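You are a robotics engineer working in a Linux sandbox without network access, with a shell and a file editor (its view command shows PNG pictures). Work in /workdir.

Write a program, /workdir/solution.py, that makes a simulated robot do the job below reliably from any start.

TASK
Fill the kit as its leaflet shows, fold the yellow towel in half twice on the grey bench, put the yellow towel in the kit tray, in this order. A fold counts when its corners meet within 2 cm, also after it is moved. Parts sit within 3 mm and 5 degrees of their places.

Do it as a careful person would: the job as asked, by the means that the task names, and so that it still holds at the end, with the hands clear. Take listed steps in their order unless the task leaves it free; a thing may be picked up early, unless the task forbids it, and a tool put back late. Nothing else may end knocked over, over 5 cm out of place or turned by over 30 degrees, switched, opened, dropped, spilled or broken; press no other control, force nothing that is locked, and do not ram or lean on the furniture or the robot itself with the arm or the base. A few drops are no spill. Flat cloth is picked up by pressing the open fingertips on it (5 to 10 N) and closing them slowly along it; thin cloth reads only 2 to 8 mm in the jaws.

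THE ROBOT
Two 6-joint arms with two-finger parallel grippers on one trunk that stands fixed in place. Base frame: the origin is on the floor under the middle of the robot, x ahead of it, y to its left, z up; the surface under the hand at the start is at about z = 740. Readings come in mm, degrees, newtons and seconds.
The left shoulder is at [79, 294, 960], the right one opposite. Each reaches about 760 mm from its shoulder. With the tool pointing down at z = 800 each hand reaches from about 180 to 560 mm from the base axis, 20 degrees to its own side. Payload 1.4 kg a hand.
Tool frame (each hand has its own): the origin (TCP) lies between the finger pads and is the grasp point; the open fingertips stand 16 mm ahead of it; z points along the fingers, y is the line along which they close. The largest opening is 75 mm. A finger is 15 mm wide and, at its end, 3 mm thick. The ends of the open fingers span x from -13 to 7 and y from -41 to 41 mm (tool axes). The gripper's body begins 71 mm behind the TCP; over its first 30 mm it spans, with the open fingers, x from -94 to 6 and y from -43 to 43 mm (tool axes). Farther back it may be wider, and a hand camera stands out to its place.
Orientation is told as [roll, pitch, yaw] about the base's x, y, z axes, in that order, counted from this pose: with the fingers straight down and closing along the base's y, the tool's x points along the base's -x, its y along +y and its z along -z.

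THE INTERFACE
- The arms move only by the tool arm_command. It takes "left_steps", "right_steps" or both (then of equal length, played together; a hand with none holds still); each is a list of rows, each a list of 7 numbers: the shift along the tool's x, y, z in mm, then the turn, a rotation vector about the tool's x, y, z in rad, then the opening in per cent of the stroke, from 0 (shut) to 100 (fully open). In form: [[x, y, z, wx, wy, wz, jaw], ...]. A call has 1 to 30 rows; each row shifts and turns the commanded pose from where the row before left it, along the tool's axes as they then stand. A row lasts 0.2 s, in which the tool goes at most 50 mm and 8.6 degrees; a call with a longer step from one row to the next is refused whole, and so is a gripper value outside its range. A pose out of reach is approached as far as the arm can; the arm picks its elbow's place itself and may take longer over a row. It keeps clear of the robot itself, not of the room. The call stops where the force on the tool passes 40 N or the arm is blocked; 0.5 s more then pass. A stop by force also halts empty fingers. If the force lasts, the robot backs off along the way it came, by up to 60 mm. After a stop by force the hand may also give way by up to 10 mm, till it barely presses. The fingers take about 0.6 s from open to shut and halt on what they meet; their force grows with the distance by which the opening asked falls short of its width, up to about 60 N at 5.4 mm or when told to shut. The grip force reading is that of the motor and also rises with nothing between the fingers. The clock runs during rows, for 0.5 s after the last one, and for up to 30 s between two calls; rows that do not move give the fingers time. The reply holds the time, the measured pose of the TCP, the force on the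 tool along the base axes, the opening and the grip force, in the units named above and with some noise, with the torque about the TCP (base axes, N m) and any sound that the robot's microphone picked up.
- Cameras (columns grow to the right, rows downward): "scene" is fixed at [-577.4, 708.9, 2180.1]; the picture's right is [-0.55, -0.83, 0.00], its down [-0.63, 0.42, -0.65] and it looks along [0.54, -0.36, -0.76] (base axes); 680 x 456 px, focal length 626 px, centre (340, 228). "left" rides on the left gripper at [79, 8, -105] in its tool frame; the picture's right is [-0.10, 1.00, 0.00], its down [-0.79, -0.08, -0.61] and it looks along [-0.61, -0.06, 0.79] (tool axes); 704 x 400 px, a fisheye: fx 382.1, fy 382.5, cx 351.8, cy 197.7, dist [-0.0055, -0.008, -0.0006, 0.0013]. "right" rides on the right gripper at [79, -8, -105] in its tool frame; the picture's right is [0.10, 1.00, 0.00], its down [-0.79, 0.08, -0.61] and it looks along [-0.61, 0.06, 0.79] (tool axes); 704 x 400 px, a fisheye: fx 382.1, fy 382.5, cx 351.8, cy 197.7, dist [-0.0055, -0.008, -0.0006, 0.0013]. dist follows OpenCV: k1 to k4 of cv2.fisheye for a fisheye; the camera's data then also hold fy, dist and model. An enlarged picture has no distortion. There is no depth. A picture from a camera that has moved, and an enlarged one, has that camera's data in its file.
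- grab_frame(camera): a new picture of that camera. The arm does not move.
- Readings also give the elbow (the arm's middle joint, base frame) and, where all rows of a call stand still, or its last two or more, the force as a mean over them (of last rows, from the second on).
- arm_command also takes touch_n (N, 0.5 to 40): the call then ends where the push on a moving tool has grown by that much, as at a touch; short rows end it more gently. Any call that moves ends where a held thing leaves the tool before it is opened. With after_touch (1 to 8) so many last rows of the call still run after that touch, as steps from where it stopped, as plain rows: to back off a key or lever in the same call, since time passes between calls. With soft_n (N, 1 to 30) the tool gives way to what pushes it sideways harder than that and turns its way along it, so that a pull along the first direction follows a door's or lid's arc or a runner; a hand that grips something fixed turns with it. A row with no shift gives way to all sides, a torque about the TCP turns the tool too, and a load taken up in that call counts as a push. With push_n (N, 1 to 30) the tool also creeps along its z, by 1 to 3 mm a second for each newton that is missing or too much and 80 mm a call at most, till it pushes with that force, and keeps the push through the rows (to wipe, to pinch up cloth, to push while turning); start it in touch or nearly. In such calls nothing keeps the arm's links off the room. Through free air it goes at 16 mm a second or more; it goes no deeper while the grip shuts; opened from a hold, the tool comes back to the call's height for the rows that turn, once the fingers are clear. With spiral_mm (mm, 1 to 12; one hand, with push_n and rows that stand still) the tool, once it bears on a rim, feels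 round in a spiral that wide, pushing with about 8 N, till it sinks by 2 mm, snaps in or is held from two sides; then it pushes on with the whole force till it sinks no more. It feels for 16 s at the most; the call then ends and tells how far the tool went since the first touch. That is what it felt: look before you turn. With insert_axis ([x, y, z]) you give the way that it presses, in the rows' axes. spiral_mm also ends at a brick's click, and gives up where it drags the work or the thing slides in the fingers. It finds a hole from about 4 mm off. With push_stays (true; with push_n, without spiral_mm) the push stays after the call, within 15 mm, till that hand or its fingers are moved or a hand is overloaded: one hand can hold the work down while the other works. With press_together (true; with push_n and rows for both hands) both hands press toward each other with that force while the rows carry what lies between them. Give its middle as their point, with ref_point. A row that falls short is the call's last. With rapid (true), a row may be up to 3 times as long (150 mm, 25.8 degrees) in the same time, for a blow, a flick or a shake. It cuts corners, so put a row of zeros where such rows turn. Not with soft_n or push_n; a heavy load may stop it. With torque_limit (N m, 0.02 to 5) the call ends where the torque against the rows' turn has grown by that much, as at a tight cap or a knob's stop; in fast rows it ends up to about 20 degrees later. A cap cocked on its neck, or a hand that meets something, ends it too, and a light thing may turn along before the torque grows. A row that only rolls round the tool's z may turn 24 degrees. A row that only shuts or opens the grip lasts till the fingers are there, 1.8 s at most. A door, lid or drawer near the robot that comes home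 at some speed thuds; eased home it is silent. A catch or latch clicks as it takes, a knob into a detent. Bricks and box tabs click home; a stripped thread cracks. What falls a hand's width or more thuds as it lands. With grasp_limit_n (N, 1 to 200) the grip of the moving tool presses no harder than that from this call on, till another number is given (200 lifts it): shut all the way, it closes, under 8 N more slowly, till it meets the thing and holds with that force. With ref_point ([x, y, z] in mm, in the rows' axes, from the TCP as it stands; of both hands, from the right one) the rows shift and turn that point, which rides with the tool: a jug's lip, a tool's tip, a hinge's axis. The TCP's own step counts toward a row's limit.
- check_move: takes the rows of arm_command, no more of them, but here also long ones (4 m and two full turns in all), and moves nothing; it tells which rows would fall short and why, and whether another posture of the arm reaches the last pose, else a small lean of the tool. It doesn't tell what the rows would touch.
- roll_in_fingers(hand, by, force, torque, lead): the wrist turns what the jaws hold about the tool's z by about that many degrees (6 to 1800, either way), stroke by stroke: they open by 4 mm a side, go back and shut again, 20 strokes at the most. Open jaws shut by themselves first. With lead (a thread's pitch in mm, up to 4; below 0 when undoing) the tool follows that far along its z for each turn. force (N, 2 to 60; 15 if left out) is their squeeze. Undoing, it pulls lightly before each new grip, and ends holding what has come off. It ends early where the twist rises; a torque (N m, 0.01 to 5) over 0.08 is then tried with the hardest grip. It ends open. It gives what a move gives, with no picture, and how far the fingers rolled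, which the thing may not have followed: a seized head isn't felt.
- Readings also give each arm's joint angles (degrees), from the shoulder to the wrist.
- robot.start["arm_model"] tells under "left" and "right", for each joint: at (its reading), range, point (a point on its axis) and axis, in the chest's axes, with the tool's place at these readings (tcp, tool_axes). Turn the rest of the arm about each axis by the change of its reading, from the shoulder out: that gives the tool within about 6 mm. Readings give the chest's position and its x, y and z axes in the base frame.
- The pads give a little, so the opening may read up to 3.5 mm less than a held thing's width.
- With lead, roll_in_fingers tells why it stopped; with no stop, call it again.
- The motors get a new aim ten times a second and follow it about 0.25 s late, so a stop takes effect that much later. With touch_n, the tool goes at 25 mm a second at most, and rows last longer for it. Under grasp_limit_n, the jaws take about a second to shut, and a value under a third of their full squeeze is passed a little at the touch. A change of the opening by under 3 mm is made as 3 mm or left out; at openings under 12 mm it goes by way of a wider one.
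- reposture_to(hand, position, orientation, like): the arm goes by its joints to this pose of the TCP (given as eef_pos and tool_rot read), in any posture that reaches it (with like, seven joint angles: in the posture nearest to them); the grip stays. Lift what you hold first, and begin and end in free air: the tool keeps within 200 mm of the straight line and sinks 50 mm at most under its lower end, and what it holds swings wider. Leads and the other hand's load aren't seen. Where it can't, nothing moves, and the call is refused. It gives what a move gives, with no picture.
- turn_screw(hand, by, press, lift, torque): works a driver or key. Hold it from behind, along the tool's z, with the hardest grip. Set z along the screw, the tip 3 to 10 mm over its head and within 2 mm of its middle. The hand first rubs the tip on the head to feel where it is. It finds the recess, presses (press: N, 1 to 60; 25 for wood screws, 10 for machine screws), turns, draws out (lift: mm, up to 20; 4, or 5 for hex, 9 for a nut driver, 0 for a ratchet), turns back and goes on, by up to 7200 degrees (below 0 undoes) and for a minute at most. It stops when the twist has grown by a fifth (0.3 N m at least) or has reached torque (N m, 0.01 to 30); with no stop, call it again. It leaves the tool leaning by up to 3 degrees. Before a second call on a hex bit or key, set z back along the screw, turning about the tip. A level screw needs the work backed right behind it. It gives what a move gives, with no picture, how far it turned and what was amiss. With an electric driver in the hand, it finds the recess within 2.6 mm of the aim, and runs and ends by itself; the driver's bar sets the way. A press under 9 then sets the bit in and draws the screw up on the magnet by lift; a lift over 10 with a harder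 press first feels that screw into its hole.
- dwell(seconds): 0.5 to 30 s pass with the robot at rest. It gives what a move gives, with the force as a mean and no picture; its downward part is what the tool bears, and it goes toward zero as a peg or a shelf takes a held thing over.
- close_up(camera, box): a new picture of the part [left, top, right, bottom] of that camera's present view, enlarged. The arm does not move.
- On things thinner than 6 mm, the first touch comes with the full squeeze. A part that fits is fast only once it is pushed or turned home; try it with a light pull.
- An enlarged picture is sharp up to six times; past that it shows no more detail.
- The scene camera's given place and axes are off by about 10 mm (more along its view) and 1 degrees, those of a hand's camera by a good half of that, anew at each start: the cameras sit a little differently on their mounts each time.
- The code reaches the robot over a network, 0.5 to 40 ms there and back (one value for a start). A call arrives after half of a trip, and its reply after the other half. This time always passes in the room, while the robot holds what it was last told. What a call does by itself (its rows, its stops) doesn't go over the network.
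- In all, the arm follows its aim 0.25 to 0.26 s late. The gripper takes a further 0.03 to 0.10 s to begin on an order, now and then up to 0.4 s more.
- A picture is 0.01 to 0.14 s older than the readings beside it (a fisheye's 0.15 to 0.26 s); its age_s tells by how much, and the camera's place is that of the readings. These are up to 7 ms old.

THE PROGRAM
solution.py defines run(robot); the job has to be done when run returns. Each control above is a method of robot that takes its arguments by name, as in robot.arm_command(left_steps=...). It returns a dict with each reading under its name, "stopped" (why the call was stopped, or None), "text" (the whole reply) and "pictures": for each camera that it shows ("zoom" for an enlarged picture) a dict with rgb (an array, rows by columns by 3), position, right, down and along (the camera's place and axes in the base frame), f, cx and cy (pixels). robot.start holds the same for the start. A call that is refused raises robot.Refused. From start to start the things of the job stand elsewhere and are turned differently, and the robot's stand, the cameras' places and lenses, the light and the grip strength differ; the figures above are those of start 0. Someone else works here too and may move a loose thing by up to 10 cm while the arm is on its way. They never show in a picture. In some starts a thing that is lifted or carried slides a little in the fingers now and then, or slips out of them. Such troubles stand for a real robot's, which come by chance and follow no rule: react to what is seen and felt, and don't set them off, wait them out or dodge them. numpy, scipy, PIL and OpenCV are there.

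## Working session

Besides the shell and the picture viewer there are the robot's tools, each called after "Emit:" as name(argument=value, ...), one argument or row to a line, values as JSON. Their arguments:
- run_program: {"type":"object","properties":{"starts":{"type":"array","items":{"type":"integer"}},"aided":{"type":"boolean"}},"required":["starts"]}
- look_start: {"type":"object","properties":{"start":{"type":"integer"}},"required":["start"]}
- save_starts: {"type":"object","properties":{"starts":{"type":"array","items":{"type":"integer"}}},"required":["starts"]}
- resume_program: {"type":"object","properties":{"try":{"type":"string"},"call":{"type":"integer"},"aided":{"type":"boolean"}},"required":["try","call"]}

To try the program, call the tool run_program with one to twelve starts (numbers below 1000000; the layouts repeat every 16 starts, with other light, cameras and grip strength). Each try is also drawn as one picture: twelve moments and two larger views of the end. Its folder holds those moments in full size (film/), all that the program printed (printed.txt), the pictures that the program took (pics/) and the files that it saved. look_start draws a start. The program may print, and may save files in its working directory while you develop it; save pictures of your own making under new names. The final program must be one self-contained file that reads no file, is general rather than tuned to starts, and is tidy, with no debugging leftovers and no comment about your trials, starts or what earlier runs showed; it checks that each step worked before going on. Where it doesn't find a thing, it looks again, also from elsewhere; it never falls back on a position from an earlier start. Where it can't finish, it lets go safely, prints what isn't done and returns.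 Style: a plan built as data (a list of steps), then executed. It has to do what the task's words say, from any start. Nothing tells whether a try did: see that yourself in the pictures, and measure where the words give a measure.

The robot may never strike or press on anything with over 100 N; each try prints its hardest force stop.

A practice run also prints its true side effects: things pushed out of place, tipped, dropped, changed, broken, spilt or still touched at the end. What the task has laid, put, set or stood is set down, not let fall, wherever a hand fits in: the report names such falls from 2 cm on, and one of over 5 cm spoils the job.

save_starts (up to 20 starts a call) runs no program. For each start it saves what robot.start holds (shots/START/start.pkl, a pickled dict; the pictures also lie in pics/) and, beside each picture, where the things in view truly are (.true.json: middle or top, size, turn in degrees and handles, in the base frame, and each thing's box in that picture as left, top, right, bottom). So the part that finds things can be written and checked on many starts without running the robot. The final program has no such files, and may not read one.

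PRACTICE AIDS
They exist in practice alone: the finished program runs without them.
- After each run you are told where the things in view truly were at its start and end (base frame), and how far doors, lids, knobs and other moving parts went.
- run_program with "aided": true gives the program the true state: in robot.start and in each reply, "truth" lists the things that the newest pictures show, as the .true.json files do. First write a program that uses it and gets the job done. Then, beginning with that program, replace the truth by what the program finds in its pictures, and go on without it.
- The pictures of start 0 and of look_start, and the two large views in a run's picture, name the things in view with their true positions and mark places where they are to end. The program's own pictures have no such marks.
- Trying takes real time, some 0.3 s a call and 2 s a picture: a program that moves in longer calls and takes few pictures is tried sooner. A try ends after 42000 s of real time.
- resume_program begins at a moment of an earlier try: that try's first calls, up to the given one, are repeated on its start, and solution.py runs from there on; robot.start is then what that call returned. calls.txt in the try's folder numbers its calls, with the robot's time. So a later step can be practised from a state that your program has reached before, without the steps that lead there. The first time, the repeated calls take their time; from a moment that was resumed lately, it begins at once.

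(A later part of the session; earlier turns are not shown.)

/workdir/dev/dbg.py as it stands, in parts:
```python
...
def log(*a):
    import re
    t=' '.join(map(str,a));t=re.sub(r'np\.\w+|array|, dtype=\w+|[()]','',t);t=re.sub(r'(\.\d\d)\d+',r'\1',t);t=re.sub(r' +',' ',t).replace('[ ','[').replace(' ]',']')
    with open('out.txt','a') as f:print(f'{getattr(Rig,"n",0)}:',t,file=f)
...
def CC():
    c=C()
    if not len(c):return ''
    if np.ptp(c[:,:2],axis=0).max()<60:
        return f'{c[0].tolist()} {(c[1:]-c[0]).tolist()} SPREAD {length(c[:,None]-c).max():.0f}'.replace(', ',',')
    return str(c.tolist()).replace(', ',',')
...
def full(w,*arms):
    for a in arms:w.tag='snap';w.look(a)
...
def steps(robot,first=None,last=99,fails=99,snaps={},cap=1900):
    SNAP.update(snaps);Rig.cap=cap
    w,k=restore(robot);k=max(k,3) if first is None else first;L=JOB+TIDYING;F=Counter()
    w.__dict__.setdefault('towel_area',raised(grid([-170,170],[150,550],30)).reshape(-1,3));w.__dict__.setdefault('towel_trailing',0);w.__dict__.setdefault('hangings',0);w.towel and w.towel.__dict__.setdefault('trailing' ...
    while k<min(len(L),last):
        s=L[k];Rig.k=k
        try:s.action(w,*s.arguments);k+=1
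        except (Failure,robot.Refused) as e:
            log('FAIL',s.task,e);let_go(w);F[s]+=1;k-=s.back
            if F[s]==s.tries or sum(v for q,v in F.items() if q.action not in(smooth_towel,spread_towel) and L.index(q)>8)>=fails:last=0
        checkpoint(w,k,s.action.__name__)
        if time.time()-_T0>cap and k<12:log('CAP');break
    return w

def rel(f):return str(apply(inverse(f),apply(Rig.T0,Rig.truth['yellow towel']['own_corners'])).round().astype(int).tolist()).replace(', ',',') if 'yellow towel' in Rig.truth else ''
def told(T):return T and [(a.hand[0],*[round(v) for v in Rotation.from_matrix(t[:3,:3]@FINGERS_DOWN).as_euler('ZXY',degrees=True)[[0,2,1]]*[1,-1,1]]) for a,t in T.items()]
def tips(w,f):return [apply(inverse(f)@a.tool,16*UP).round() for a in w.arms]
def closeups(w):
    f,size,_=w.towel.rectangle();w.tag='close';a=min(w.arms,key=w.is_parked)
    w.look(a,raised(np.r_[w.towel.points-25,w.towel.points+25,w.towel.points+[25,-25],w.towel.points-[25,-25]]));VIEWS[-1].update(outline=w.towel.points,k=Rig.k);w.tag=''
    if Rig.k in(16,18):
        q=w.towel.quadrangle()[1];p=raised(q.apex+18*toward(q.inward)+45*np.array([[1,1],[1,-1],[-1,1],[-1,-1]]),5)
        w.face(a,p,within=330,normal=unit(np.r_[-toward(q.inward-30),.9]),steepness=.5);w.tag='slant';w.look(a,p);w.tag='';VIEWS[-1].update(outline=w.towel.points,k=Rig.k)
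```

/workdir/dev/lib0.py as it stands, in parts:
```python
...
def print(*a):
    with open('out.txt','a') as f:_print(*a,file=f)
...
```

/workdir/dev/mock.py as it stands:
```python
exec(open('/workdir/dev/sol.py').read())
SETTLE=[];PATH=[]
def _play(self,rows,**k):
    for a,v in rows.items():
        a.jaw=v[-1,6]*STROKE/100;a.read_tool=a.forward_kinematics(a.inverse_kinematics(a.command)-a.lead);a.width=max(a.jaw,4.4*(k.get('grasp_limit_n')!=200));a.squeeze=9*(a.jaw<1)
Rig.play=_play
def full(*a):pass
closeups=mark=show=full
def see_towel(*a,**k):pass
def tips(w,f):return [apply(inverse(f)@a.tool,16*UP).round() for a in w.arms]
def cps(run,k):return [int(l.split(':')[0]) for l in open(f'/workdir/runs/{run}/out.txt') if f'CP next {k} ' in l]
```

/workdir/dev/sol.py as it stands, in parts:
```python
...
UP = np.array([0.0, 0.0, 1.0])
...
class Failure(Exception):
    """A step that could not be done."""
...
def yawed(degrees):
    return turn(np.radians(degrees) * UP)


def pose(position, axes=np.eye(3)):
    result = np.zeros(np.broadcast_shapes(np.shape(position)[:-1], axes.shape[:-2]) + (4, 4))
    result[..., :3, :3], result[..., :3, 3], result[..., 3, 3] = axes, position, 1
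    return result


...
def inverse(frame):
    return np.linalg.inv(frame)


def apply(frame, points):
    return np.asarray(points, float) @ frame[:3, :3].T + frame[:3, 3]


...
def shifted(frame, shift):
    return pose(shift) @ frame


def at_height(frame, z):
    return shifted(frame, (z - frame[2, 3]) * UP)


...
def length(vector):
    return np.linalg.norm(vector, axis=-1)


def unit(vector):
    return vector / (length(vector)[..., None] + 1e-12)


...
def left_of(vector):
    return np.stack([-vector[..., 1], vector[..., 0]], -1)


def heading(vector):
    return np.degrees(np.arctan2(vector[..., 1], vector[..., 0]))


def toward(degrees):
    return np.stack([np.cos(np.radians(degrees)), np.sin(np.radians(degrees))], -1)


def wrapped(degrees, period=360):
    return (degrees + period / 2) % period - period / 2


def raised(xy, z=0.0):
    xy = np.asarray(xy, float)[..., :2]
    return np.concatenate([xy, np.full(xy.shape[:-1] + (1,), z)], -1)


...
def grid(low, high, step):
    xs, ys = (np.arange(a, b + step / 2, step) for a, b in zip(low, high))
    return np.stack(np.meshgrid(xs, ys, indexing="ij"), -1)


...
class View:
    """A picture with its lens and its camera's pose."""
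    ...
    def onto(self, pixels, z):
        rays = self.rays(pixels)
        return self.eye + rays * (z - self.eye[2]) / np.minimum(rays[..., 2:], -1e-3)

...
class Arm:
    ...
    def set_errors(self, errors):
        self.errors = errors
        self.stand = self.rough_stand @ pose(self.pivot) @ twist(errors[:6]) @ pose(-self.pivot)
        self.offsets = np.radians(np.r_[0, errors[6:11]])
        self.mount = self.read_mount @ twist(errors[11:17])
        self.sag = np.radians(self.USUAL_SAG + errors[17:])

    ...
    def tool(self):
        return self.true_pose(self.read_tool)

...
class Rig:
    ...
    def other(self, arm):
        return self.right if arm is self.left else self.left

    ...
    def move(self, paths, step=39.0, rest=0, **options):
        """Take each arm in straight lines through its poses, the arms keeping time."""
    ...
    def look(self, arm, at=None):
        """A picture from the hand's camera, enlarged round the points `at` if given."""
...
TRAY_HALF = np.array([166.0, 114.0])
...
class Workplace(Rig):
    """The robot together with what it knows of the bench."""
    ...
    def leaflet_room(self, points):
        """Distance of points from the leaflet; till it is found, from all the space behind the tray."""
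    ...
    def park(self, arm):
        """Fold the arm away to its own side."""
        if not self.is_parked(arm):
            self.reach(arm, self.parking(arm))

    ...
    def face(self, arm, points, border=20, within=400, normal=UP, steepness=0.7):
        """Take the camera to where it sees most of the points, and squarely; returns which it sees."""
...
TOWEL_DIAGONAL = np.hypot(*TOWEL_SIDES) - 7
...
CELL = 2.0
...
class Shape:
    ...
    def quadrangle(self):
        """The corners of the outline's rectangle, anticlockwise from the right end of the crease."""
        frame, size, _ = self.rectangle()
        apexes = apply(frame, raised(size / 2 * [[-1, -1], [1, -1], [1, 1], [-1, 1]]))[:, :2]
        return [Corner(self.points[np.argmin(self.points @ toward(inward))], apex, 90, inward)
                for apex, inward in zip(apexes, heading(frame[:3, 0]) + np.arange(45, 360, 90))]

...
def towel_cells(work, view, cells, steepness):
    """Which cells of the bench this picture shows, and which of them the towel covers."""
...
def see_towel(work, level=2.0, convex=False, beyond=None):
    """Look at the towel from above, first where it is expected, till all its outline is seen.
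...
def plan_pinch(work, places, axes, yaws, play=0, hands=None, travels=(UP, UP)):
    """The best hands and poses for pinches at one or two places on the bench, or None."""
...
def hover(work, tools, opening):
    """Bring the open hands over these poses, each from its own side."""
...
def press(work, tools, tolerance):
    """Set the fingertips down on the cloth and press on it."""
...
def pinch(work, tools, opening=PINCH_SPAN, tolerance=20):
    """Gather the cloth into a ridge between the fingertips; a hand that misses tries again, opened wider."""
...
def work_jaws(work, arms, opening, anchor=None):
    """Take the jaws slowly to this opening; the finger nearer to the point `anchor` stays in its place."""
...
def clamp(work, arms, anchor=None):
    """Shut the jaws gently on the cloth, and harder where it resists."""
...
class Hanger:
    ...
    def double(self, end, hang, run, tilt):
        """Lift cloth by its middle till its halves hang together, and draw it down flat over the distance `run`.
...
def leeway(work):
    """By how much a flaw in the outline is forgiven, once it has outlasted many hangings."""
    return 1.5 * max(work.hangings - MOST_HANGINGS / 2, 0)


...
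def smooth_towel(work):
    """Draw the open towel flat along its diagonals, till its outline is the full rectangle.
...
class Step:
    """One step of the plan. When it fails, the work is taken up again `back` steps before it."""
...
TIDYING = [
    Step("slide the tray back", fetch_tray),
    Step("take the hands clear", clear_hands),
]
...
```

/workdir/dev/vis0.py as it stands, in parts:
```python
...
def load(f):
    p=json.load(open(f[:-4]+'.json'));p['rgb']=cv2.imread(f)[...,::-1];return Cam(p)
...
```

```bash
cd /workdir && ./ed <<'EOF'
f=F('h')
f.sub('    askew = np.clip(','    # A corner that is hard','''    askew = np.clip(np.radians(wrapped(work.facing + 45 - axis, 90)) * TOWEL_DIAGONAL, -slack, slack)
    draws = sum(raised(np.clip(total / 2 + lines @ (middle - tips.mean(0)), *sorted((0, total)))[:, None] * lines)
                for total, lines in ((slack, ways), (askew, left_of(ways))))
''')
f.rep('''    The corner that lies nearer to the point `middle` goes farther.
''','''    The hands share the way so that the towel turns square to the robot and moves toward the point `middle`.
''')
f.t+='''

def uncurl(work, corner, span):
    """Brush a curled tip down and crease it the other way by a pinch of this span, so that it stays down."""
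    way, narrow = raised(toward(corner.inward)), 10
    place = raised(corner.apex) + (span + 5) * way
    tools = plan_pinch(work, [place], [corner.inward], [(corner.inward - 90, corner.inward + 90)], 30)
    if tools is None:
        raise Failure("the towel's corners cannot be reached")
    log('uncurl', span, told(tools), corner.apex)
    hover(work, tools, narrow)
    work.move({arm: [shifted(tool, 7 * UP)] for arm, tool in tools.items()}, step=20, rest=1)
    work_jaws(work, tools, span, place + 100 * way)
    press(work, {arm: shifted(tool, (narrow - span) / 2 * way) for arm, tool in tools.items()}, 2)
    for opening in (4, span + 5):
        work_jaws(work, tools, opening, place + 100 * way)
    work.move({arm: [shifted(arm.tool, 50 * UP)] for arm in tools}, step=10)
''';f.w()
f=F('g');f.t+='''

def tip_height(work, arm, corner):
    """How high the tip of this corner stands; seen from low over the cloth, it then juts out beyond the hems."""
    frame, cells = pose(raised(corner.apex, 1), yawed(corner.inward - 45)), raised(grid([-50, -50], [130, 130], CELL))
    marks = apply(frame, raised([[-40, -40], [-20, 40], [40, -20], [-20, 130], [130, -20]]))
    work.park(work.other(arm))
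    work.face(arm, marks, within=480, normal=unit(raised(toward(corner.inward), 0.55)), steepness=0.8)
    work.tag = 'tip'
    view = work.look(arm)
    points = cells[towel_cells(work, view, apply(frame, cells), 0.3)[1]]
    hems = [np.percentile(points[points[:, 1 - k] > 80, k], 1) for k in (0, 1)]
    x, y, z = apply(inverse(frame), view.eye)
    log('tip', (sum(hems) - points.sum(1).min()) * z / (x + y), hems, np.round([x, y, z]), corner.apex.round(), CC())
    return (sum(hems) - points.sum(1).min()) * z / (x + y)
''';f.w()
f=F('i')
f.rep('def fold_once(work):','''def lay_corner_down(work):
    """See that the far left corner does not stand up, since it will end on top with nothing to hold it down."""
    for span in (34, 30, 40):
        corner = min(work.towel.quadrangle(), key=lambda corner: toward(corner.inward) @ toward(work.facing + 45))
        if tip_height(work, work.left, corner) < 6:
            return
        uncurl(work, corner, span)
        see_towel(work)
        smooth_towel(work)


def fold_once(work):''')
f.rep('''    pinch(work, tools, 50, 2)
''','''    # Fingers that shut on the bench may draw in more of one half, so they only push up a ridge there.
    hover(work, tools, 66)
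    press(work, tools, 2)
    work_jaws(work, tools, 32)
    log('tent', tips(work, frame), rel(frame))
    full(work, *tools)
    work.move({arm: [at_height(tool, arm.tool[2, 3] + 6)] for arm, tool in tools.items()}, step=6, rest=1)
    clamp(work, tools)
    if not all(map(holds, tools)):
        raise Failure("the fingers did not catch the cloth")
''')
f.rep('hanger.double(end, depth / 2 - 20, 225, 40)','hanger.double(end, depth / 2 - 15, 225, 40)')
f.rep('''    # The second fold will push the upper right corner out a little, so that one is left short.
    for y, allowance in ((36 - width / 2, 3), (width / 2 - 36, 0)):
''','''    for y in (36 - width / 2, width / 2 - 36):
''')
f.rep(' / 4 + allowance, y',' / 4, y')
f.rep('(65, 58), (0, 24))','(65, 58), (-8, 24))')
f.sub('''    if max(abs(size - work.towel_size).max() - 2''','        raise Failure','''    notch = max(corner.bluntness for corner in work.towel.quadrangle()[1:3])
    if max(*abs(size - work.towel_size) - [-2, 1], stray, notch - 2) > 7.5 + leeway(work) / 2:
''')
f.rep('.max() < TRAY_HALF[1]\n','.max() < TRAY_HALF[1] + 6\n');f.rep('stray) < 18:','stray) < 22:')
f=F('j')
f.sub('''    Step("fold the towel once"''',''']
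TIDYING''','''    Step("lay the towel's corner down", lay_corner_down, back=2, tries=8),
    Step("fold the towel once", fold_once, back=3, tries=6),
    Step("check the first fold", check_fold, back=4, tries=6),
    Step("raise a ridge across the doubled towel", raise_ridge, back=1, tries=5),
    Step("fold the towel again", fold_again, back=6, tries=5),
    Step("check the second fold", check_stack, back=7, tries=6),
    Step("put the towel in the tray", stow_towel, back=8, tries=6),
    Step("check the towel in the tray", check_tray, back=9, tries=4),
''')
EOF
sed -i 's/if Rig.k in(16,18)/if Rig.k in(17,19)/; s/cap and k<12/cap and k<13/' dev/dbg.py; ./go.sh 'fails=3,cap=2400'; cat src/e_leaflet.py; grep -n "^def find_parts" -A62 src/d_parts.py
```

```text
# ---------------------------------------------------------------- the leaflet

def tray_box(tray):
    corners = np.array(list(itertools.product((-1, 1), (-1, 1), (0, 1))))
    return apply(tray, corners * [*TRAY_HALF, TRAY_RIM])


def leaflet_foot(views):
    """The longest straight step from grey to white behind the tray: its frame and half its length."""
    along = np.arange(BENCH[0, 1], 560.0, 4.0)
    lines = np.array([pose([x, 0, 0], yawed(yaw)) for x in range(160, 360, 2) for yaw in range(-20, 21)])
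    gain, count = 0, 0
    for view in views:
        (grey, near), (white, far) = (view.colours(apply_each(lines, along[:, None] * [0, 1, 0] + [x, 0, 0]))
                                      for x in (-6, 4))
        rise = np.log((white + 1.0) / (grey + 1.0)).min(-1)
        gain, count = gain + near * far * np.clip(rise - 0.14, -0.1, 0.1), count + near * far
    total = np.cumsum(np.where(count, gain / np.maximum(count, 1), -0.005), 1)
    line, last = np.unravel_index(np.argmax(total - np.minimum.accumulate(total, 1)), total.shape)
    first = np.argmin(total[line, :last + 1])
    return lines[line] @ pose([0, (along[first] + along[last]) / 2, 0]), (along[last] - along[first]) / 2


def find_leaflet(work):
    """Find where the leaflet stands, so that it can be read and kept clear of."""
    views = []
    for middle in (60, -60, 180, 0):
        strip = raised(grid([190, middle - 300], [290, middle + 300], 50)).reshape(-1, 3)
        for view in work.survey(work.right, strip, 2, within=750, steepness=0.3):
            view.hide(tray_box(work.tray), 2)
            views.append(view)
        foot, half_width = leaflet_foot(views)
        if half_width > 195:
            work.leaflet = foot, half_width
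            return
    raise Failure("the leaflet was not found")


def drawn_foam(view, board, quarter):
    """The corners of the dark foam in the plan that this quarter of the leaflet shows."""
    colours, seen = view.colours(apply(board, raised(grid(*quarter, 0.25))))
    dark = seen & (colours[..., 1] < 0.4 * np.percentile(view.rgb[..., 1], 90))
    dark = cv2.morphologyEx(np.uint8(dark), cv2.MORPH_OPEN, np.ones((6, 6)))
    outlines = cv2.findContours(dark, cv2.RETR_EXTERNAL, cv2.CHAIN_APPROX_SIMPLE)[0]
    if not outlines:
        return None
    corners = quarter[0] + 0.25 * cv2.boxPoints(cv2.minAreaRect(max(outlines, key=cv2.contourArea)))[:, ::-1]
    return apply(board, raised(corners[np.argsort(heading(corners - corners.mean(0)))]))


def drawn_parts(view, corners):
    """The parts that the plan shows in the pockets, with their frames in the tray."""
    foam = FOAM_MIDDLE[:2] + np.array([[-1, -1], [1, -1], [1, 1], [-1, 1]]) * FOAM_HALF
    to_leaflet = np.linalg.lstsq(raised(foam, 1), corners, rcond=None)[0]
    image = np.float32(1.6 * view.rgb / np.percentile(view.rgb, 90, (0, 1)))
    return [describe(kind, pose(raised(middle, TRAY_FLOOR)),
                     lambda points: sample(image, view.project(raised(points, 1) @ to_leaflet)))
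            for kind, middle in POCKETS]


def read_leaflet(work):
    """Read from the leaflet's plan which part goes into which pocket, and which way round."""
    arm, (foot, half_width) = work.right, work.leaflet
    board = foot @ twist([0, 0, 0, 0, LEAFLET_LEAN - 90, 0])
    quarter = np.array([[6, 30 - half_width], [130, -25]])
    marks = apply(board, raised(grid(*quarter, 30))).reshape(-1, 3)
    for within in (330, 400, 480):
        work.face(arm, marks, within=within, normal=board[:3, 2], steepness=0.6)
        corners = drawn_foam(work.look(arm, marks), board, quarter)
        if corners is not None:
            view = work.look(arm, corners + 0.3 * (corners - corners.mean(0)))
            corners = drawn_foam(view, board, quarter)
        if corners is None:
            continue
        orders = drawn_parts(view, corners)
        log([(o.kind, round(heading(o.tint)), round(length(o.tint), 2)) for o in orders])
        distinct = all(first.unlikeness(second) > 20 for first, second in itertools.combinations(orders, 2))
        if distinct and all(length(order.tint) > 0.15 for order in orders):
            work.orders = orders
            return
    raise Failure("the leaflet could not be read")
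267:def find_parts(work, orders=None):
268-    """Look for the parts beside the tray, then all over the bench, till all of them are seen."""
269-    missing = [order for order in orders or work.orders if order not in work.filled]
270-    beside, everywhere = np.array([BENCH[0] + 30, [290, -140]]), BENCH + [[30, 30], [-130, -500]]
271-    for area, within in ((beside, 420), (everywhere, 450), (beside, 330), (everywhere, 350)):
272-        points = raised(grid(*area, 35), PART_HEIGHT).reshape(-1, 3)
273-        points = points[work.leaflet_room(points) > 20]
274-        for view in work.survey(work.right, points, 6, border=40, within=within, steepness=0.65):
275-            noticed = notice_parts(work, view, area + [[-50], [50]])
276-            missing = [order for order in missing if order not in noticed]
277-            if orders or within != 420:
278-                missing = [order for order in missing if not find_fallen(work, order, view)]
279-            if not missing:
280-                return
281-    raise Failure(f"{len(missing)} of the kit's parts could not be found")
```

```bash
cd /workdir && cat src/f_kit.py
```

```text
# ---------------------------------------------------------------- filling the kit

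GRIP_HEIGHT, PAD_AHEAD, CARRY_HEIGHT = 36.0, 8.0, 54.0
JAW_SPARE = 18.0
# A part that lies on its side is gripped this far above its axis, to keep the slanting fingers off the bench.
LYING_LIFT = 5.0


def hand_points(arm, opening):
    """The hand's outline, with further points all along the fingers."""
    shares = np.array([0.1, 0.2, 0.35, 0.5, 0.75])[:, None, None]
    fingers = [hull[:4] + shares * (hull[4:] - hull[:4]) for hull in gripper_hulls(opening, 84)[:2]]
    return np.vstack([arm.outline(opening), *fingers[0], *fingers[1]])


def parts_room(work, points, but):
    """Distance of points from all parts but one."""
    room = np.full(points.shape[:-1], 500.0)
    for order, frame in known_frames(work, but).items():
        x, y, z = np.moveaxis(apply(inverse(frame), points), -1, 0)
        across = [np.hypot(x, y)] if order.kind == "jar" else [abs(x), abs(y)]
        along = np.maximum(z - PART_HEIGHT, -z)
        room = np.minimum(room, outside(*np.subtract(across, HALF_WIDTH[order.kind]), along))
    return room


def hand_merit(work, order, tools, opening):
    """How freely the hand can come down to each pose and rise again; negative where it cannot."""
    arm = work.right
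    above = shifted(tools, CARRY_HEIGHT * UP)
    merit = np.min([arm.slack(tools) - 1.5, arm.slack(above) - 1.5,
                    arm.body_room(tools) - 6, arm.body_room(above) - 6], 0)
    shape = hand_points(arm, opening)
    points, margin = apply_each(tools[merit > 0], shape), np.where(shape[:, 2] > -10, 0, 6)
    rooms = [points[..., 2] - margin - 1, work.leaflet_room(points) - 6, parts_room(work, points, order) - 3,
             work.tray_room(points) - margin + 1]
    merit[merit > 0] = np.minimum(merit[merit > 0], np.min(rooms, (0, 2), initial=8))
    return merit


def grip_pose(yaw, lean, roll=0.0):
    """The hand's pose in the frame of the part that it grips."""
    return pose((GRIP_HEIGHT - PAD_AHEAD) * UP, hand_axes(yaw, lean, roll)) @ pose([0, 0, -PAD_AHEAD])


def grips(work, order, askew, spare):
    """Ways to take a part: the hand's poses, how the part then sits in it, and their merits."""
    part = work.parts[order]
    yaws = np.arange(0, 360, 10) if order.kind == "jar" else np.add.outer(np.arange(0, 360, 90), askew)
    leans = np.arange(-180, 180, 4) if part.fallen else np.arange(-24, 57, 4)
    yaw, lean, roll = (axis.ravel() for axis in np.meshgrid(yaws, leans, np.arange(-12, 13, 4)))
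    higher = pose(part.frame[2, :3] * [LYING_LIFT, LYING_LIFT, (2 * GRIP_HEIGHT - PART_HEIGHT) * (part.frame[2, 2] < -0.5)])
    tools = part.frame @ higher @ grip_pose(yaw, lean, roll)
    slew = wrapped(yaw, 90) * (order.kind == "stamp")
    holds = inverse(higher @ grip_pose(yaw - slew, lean))
    merit = hand_merit(work, order, tools, 2 * HALF_WIDTH[order.kind] + spare)
    fit = merit > 0
    return tools[fit], holds[fit], (merit - 0.1 * abs(lean) - 0.5 * abs(roll) - 0.3 * abs(slew))[fit]


def seats(work, order):
    """The poses in which a part may sit in its pocket."""
    yaws = np.arange(0, 360, 15) if order.kind == "jar" else np.zeros(1)
    return work.tray @ order.frame @ pose([0, 0, 0], turn(np.radians(yaws)[:, None] * UP))


def resting_places(work, order):
    """Free places on the bench, within easy reach, where a part can be stood and taken anew."""
    arm = work.right
    points = raised(grid(*BENCH + [[50, 50], [0, -700]], 20), 15).reshape(-1, 3)
    room = np.min([parts_room(work, points, order), work.tray_room(points), work.leaflet_room(points)], 0)
    ease = np.minimum(room, 70) - 0.3 * abs(length(points[:, :2] - arm.shoulder[:2]) - 370)
    chosen = raised(points[room > 40][np.argsort(-ease[room > 40])[:12]])
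    return np.array([pose(place, yawed(yaw)) for place in chosen for yaw in range(0, 360, 30)]).reshape(-1, 4, 4)


def lying_places(work, order):
    """Poses in which a part that cannot be stood up in one go can be laid, so that it can be from there."""
    lying = resting_places(work, order) @ twist([-PART_HEIGHT / 2, 0, HALF_WIDTH[order.kind], 0, 90, 0])
    ease = np.min([hand_merit(work, order, lying @ twist([-LYING_LIFT, 0, 0, slew, 0, 0]) @ grip_pose(0, 52), STROKE / 2)
                   for slew in (-20, 20)], 0)
    return np.array([place @ pose([0, 0, 0], yawed(yaw)) for place in lying[ease > 0] for yaw in range(0, 360, 90)]).reshape(-1, 4, 4)


def best_goal(work, order, hold, goals):
    """The one among these poses of a part that is easiest to reach with the part so held, or None."""
    tools = goals @ inverse(hold)
    merit = hand_merit(work, order, tools, 2 * HALF_WIDTH[order.kind] + 8)
    effort = abs(work.right.angles_for(tools)[:, 5]) + abs(heading(goals[:, :3, 0])) / 100
    ease = np.where(merit > 0, merit - effort, -np.inf)
    return goals[np.argmax(ease)] if (merit > 0).any() else None


def plan_transfer(work, order, destination, spare):
    """The best grip, hold and goal that take a part to one of the poses that `destination` gives."""
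    if work.parts[order].fallen and destination is seats:
        return None
    tools, holds, merits = grips(work, order, [0] if destination is seats else np.arange(-40, 41, 10), spare)
    goals = destination(work, order)
    lowest = apply_each(goals[:4, None] @ inverse(holds), work.right.outline(STROKE / 2))[..., 2].min(-1)
    usable = np.flatnonzero((lowest > 3).any(0))
    for k in usable[np.argsort(-merits[usable])][:150]:
        goal = best_goal(work, order, holds[k], goals)
        if goal is not None:
            return tools[k], holds[k], goal
    return None


def holding(arm, order):
    return arm.width > 2 * HALF_WIDTH[order.kind] - 6


def seen_hold(view, tool, kind, hold):
    """How the part sits in the hand by this picture; it may have slid or swung in the fingers."""
    frame = fit_part(view, tool, kind, tool @ hold, (9, 1, 14, 0, 21, 0))
    return hold if frame is None else inverse(tool) @ frame


def drawn_back(tool, share=1.0):
    """The pose from which the hand goes in for this grip."""
    return shifted(tool @ pose([0, 0, -24 * share]), 18 * share * UP)


def aim(work, order, tool):
    """Look at the part from just above; returns the corrected grip, or None if the part is elsewhere."""
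    arm, expected = work.right, work.parts[order]
    work.tag = 'hover'
    view = work.look(arm)
    noticed = not expected.fallen and order in notice_parts(work, view, expected.place + [[-130], [130]])
    distance, angle = gap(expected.frame, work.parts[order].frame)
    if distance > 8 or angle > 10:
        log('moved', distance, angle)
        return None
    frame = fit_part(view, arm.tool, order.kind, work.parts[order].frame, (14, 12, 14, 0, 0, 0))
    log('take', order.kind, round(heading(order.tint)), expected.place, noticed, view.dbg)
    if frame is None and not noticed:
        find_parts(work, [order])
        return None
    return shifted(tool, (work.parts[order].frame if frame is None else frame)[:3, 3] - expected.frame[:3, 3])


def take(work, order, tool, spare):
    """Grip the part and lift it; returns whether it is in the hand."""
    arm = work.right
    arm.jaw = 2 * HALF_WIDTH[order.kind] + spare
    work.swing(arm, drawn_back(tool), GRIP_HEIGHT + CARRY_HEIGHT)
    tool = aim(work, order, tool)
    if tool is None:
        return False
    work.move({arm: [drawn_back(tool, 0.65), shifted(tool, 1.5 * UP)]}, step=10, rest=1)
    work.settle({arm: tool}, 3, 2)
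    work.set_jaws({arm: 0}, grasp_limit_n=40)
    work.move({arm: [shifted(tool, CARRY_HEIGHT * UP)]}, step=18)
    if holding(arm, order):
        del work.parts[order]
    return holding(arm, order)


def tray_near(work, view):
    """The tray's pose as this picture shows it, if it is still where it was."""
    return track_tray(view, work.tray, (12, 8, 5, 3, 2, 2), work.taken, (10, 10, 3, 1, 1, 3))


def line_up(work, order, hold, seat):
    """Bring the held part just over its pocket; returns how it is held and where the seat is."""
    arm, tray = work.right, work.tray
    for clearance in (22, 18):
        view = work.look(arm)
        VIEWS[-1].update(hold=hold, kind=order.kind)
        hold = seen_hold(view, arm.tool, order.kind, hold)
        d = view.dbg
        view.hide(body_points(order.kind, arm.tool @ hold, 2), 2)
        tray = tray_near(work, view)
        log('  hold', *d, 'tray', view.dbg)
        if tray is None or not holding(arm, order):
            return hold, None
        work.tray = levelled(tray)
        work.move({arm: [shifted(tray @ seat @ inverse(hold), clearance * UP)]}, step=12, rest=1)
    return hold, tray @ seat


def sink(work, hold, seat):
    """Lower the part into its pocket; if it lands on the foam, try again a little to each side."""
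    arm, goal = work.right, seat @ inverse(hold)
    depth = FOAM_TOP - TRAY_FLOOR

    def offset():
        return (inverse(seat) @ arm.tool @ hold)[:3, 3]

    o = []
    for aside in [np.zeros(2), *2.2 * toward(heading(goal[:3, 0]) + np.array([0, 180, 90, 270]))]:
        above = shifted(goal, raised(aside, depth + 4))
        work.move({arm: [above]}, step=4, rest=1)
        work.settle({arm: above}, 1.8, 2)
        work.move({arm: [shifted(arm.aim, raised(0.4 * (above - arm.tool)[:2, 3], -depth - 1))]}, step=4, rest=1)
        o.append(offset())
        if offset()[2] < depth - 4:
            work.move({arm: [shifted(arm.aim, -5 * UP)]}, step=3, rest=1)
        if offset()[2] < 3:
            log('  down', len(o), *o, offset(), SETTLE[-2:])
            return True
    log('  stuck', *o)
    return False


def is_seated(work, view, order):
    """Whether the picture shows the part down in its pocket, the right way round."""
    tray = tray_near(work, view)
    seat = (work.tray if tray is None else tray) @ order.frame
    for part in parts_in(work, view, seat[:2, 3] + [[-40], [40]], seat[2, 3]):
        distance, angle = gap(seat, part.turned_like(order).frame)
        log('  seated', view.dbg, round(distance, 1), round(angle, 1), part.dbg)
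        if order_for(work, part) is order and distance < 2.5 and (order.kind == "jar" or angle < 4):
            return True
    return False


def insert(work, order, hold, seat):
    """Put the held part into its pocket, and take it up again as long as it does not sit well."""
    arm, width = work.right, 2 * HALF_WIDTH[order.kind]
    seat = inverse(work.tray) @ seat
    for _ in range(3):
        above = shifted(work.tray @ seat @ inverse(hold), (CARRY_HEIGHT - TRAY_FLOOR) * UP)
        if not (work.swing(arm, above, GRIP_HEIGHT + CARRY_HEIGHT) and holding(arm, order)):
            break
        work.tag = 'held'
        hold, place = line_up(work, order, hold, seat)
        if place is None:
            refind_tray(work, arm)
        elif sink(work, hold, place):
            goal = arm.tool
            work.move({arm: [goal]})
            work.set_jaws({arm: width + 8})
            work.move({arm: [shifted(goal, 25 * UP)]}, step=9)
            arm.jaw = width + JAW_SPARE
            work.move({arm: [shifted(goal, 55 * UP)]}, rest=2)
            work.filled.add(order)
            work.tag = 'done'
            if is_seated(work, work.look(arm), order):
                return
            work.filled.remove(order)
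            work.move({arm: [shifted(goal, 4 * UP)]}, step=12, rest=1)
            work.set_jaws({arm: 0})
    set_down(work, order, hold, best_goal(work, order, hold, resting_places(work, order)))


def set_down(work, order, hold, place):
    """Stand the held part on the bench, and see where it is."""
    arm = work.right
    if holding(arm, order):
        if place is None:
            raise Failure(f"there is no room to set the {order.kind} down")
        work.swing(arm, shifted(place @ inverse(hold), 22 * UP), GRIP_HEIGHT + CARRY_HEIGHT)
        goal = place @ inverse(seen_hold(work.look(arm), arm.tool, order.kind, hold))
        work.move({arm: [shifted(goal, 8 * UP), shifted(goal, -UP)]}, step=5, rest=1)
        work.set_jaws({arm: 2 * HALF_WIDTH[order.kind] + JAW_SPARE})
        work.move({arm: [shifted(goal, 45 * UP)]}, step=15, rest=2)
        work.tag = 'rest'
        if order in notice_parts(work, work.look(arm), place[:2, 3] + [[-80], [80]]):
            return
    find_parts(work, [order])


def fill_pockets(work, kind):
    """Put all parts of this kind into their pockets, the nearest first."""
    for _ in range(25):
        pending = [order for order in work.parts if order.kind == kind]
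        if not pending:
            return
        pending.sort(key=lambda order: length(work.parts[order].place - work.right.shoulder[:2]))
        for destination, spare, order in itertools.product((seats, resting_places, lying_places),
                                                           (JAW_SPARE, JAW_SPARE / 2), pending):
            transfer = plan_transfer(work, order, destination, spare)
            if transfer:
                break
        else:
            raise Failure(f"no {kind} that is left can be reached")
        tool, hold, goal = transfer
        log('plan', destination.__name__, told({work.right: tool}))
        if take(work, order, tool, spare):
            (insert if destination is seats else set_down)(work, order, hold, goal)
    raise Failure(f"not every {kind} went into its pocket")


def check_kit(work):
    """See that every part sits in its pocket; those that do not count as loose again."""
    doubtful = list(work.orders)
    for within in (400, 330, 290):
        tops = apply(work.tray, raised([order.place for order in doubtful], TRAY_FLOOR + PART_HEIGHT))
        marks = np.vstack([foam_marks(work)[::4], (tops[:, None] + raised(25 * section("jar", 4)[0])).reshape(-1, 3)])
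        work.face(work.right, marks, border=30, within=within, steepness=0.8)
        work.tag = 'kit'
        view = work.look(work.right)
        doubtful = [order for order in doubtful if not is_seated(work, view, order)]
        log('kit', len(doubtful))
        if not doubtful:
            return
    work.filled -= set(doubtful)
    raise Failure(f"{len(doubtful)} of the kit's parts are not in their pockets")
```

```bash
cd /workdir/dev && cat > l2.py <<'E'
exec(open('mock.py').read())
import types
def lay2():
    S=pickle.load(open('../shots/2/start.pkl','rb'));w=Workplace(types.SimpleNamespace(start=S));T=inverse(pose([240,-389,740],yawed(-45)))
    for a in w.arms:a.rough_stand=T;a.set_errors(a.errors);a.calibrated=True
    f=apply(T,View(S['pictures']['scene']).onto([[268,82],[190,214]],740));w.leaflet=pose(raised(f.mean(0)-[15,0,0]),yawed(heading(f[1]-f[0])-90)),length(f[1]-f[0])/2
    w.call=lambda *a,**k:0
    return w
if __name__=='__main__':
  w=lay2();print(w.leaflet[0][:2,3],heading(w.leaflet[0][:3,0]),w.leaflet[1],np.degrees(w.right.limits));w.tray=pose([0,-350,0]);R=[]
  for yaw in(0,15,30,45,60):
    for y in range(160,420,40):
      for dx in(0,):
        x=-200+165*(np.cos(np.radians(yaw))+np.sin(np.radians(yaw)))+dx;f=pose([x,y,0],yawed(yaw));P=lambda *p:apply(f,raised(p))[:,:2];o=[]
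        for pl,ax,ys,play in((P([-125,125],[-125,-125]),[yaw-12,yaw+12],[yaw]*2,50),(P([125,125],[125,-125]),[yaw+12,yaw-12],[yaw]*2,50),(P([138,138],[-138,-138]),[yaw+45]*2,[(yaw-45,yaw+135)]*2,80),(P([138,-138],[-138,138]),[yaw-45]*2,[(yaw+45,yaw-135)]*2,80),(P([0,128],[0,-128]),[yaw]*2,[(yaw-90,yaw+90)]*2,10)):
            t=plan_pinch(w,pl,ax,ys,play);o.append('/'.join(f'{h}{l}' for h,_,l,_ in told(t)) if t else '-')
        print(yaw,round(x),y,'leaf',round(w.leaflet_room(raised(P([165,165],[165,-165],[165,0]))).min()),*o)
E
python3 l2.py
```

```text
[230.6  87. ] 8.578129272547416 214.2343096117182 [[-173.  -178.   -11.8  -74.2  -88.  -118. ]
 [ 148.    28.   161.2  101.8   88.   118. ]]
0 -35 160 leaf 66 l0/r-30 - - r0/l0 -
0 -35 200 leaf 72 l-27/r-15 - - r0/l0 -
0 -35 240 leaf 66 l-24/r-3 - r-3/l-24 r0/l0 -
0 -35 280 leaf 61 l-24/r-3 - r-21/l-18 r0/l0 -
0 -35 320 leaf 64 l-18/r3 - r42/l30 r0/l0 -
0 -35 360 leaf 72 l0/r12 - r45/l27 r0/l0 -
0 -35 400 leaf 67 l0/r12 - r45/l27 r0/l0 -
15 2 160 leaf 28 l-6/r-21 - - r9/l0 l42/r0
15 2 200 leaf 23 l-18/r-6 - - r12/l0 l-27/r0
15 2 240 leaf 18 l0/r0 - - r15/l0 -
15 2 280 leaf 13 l0/r-3 - - r18/l0 -
15 2 320 leaf 8 l0/r-15 - - r45/l0 -
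15 2 360 leaf 2 l0/r-6 - - r45/l0 -
15 2 400 leaf -3 l-3/r6 - - r45/l0 -
30 25 160 leaf -19 l0/r-15 - - - l33/r0
30 25 200 leaf -24 l0/r0 - - - l33/r0
30 25 240 leaf -29 l-3/r0 - - - l36/r0
30 25 280 leaf -34 l0/r-3 - - - l-24/r0
30 25 320 leaf -40 l0/r-3 - - - l36/r0
30 25 360 leaf -7 l0/r-3 - - - l-27/r0
30 25 400 leaf 33 l0/r-3 - - - -
45 33 160 leaf -40 l9/r0 - l39/r-3 - l24/r0
45 33 200 leaf -45 l9/r0 - l39/r0 - l21/r0
45 33 240 leaf -51 l9/r0 - l42/r0 - l21/r0
45 33 280 leaf -29 l6/r0 - l42/r0 - l24/r0
45 33 320 leaf 11 l-6/r0 - l45/r0 - l24/r0
45 33 360 leaf 50 l0/r0 l45/r39 l45/r0 r45/l0 l27/r0
45 33 400 leaf 90 l-6/r0 - - r33/l0 l33/r0
60 25 160 leaf -34 l-3/r0 l27/r45 l27/r0 - l18/r0
60 25 200 leaf -40 l12/r0 - l27/r0 - l15/r0
60 25 240 leaf -6 l12/r0 - l27/r0 - l15/r3
60 25 280 leaf 33 l12/r0 l30/r45 l27/r0 - l12/r6
60 25 320 leaf 73 l9/r0 l33/r39 l30/r0 r27/l0 l12/r0
60 25 360 leaf 112 l9/r0 l36/r45 l33/r0 r36/l0 l15/r0
60 25 400 leaf 152 l9/r0 - l36/r0 r42/l0 l15/r0
```

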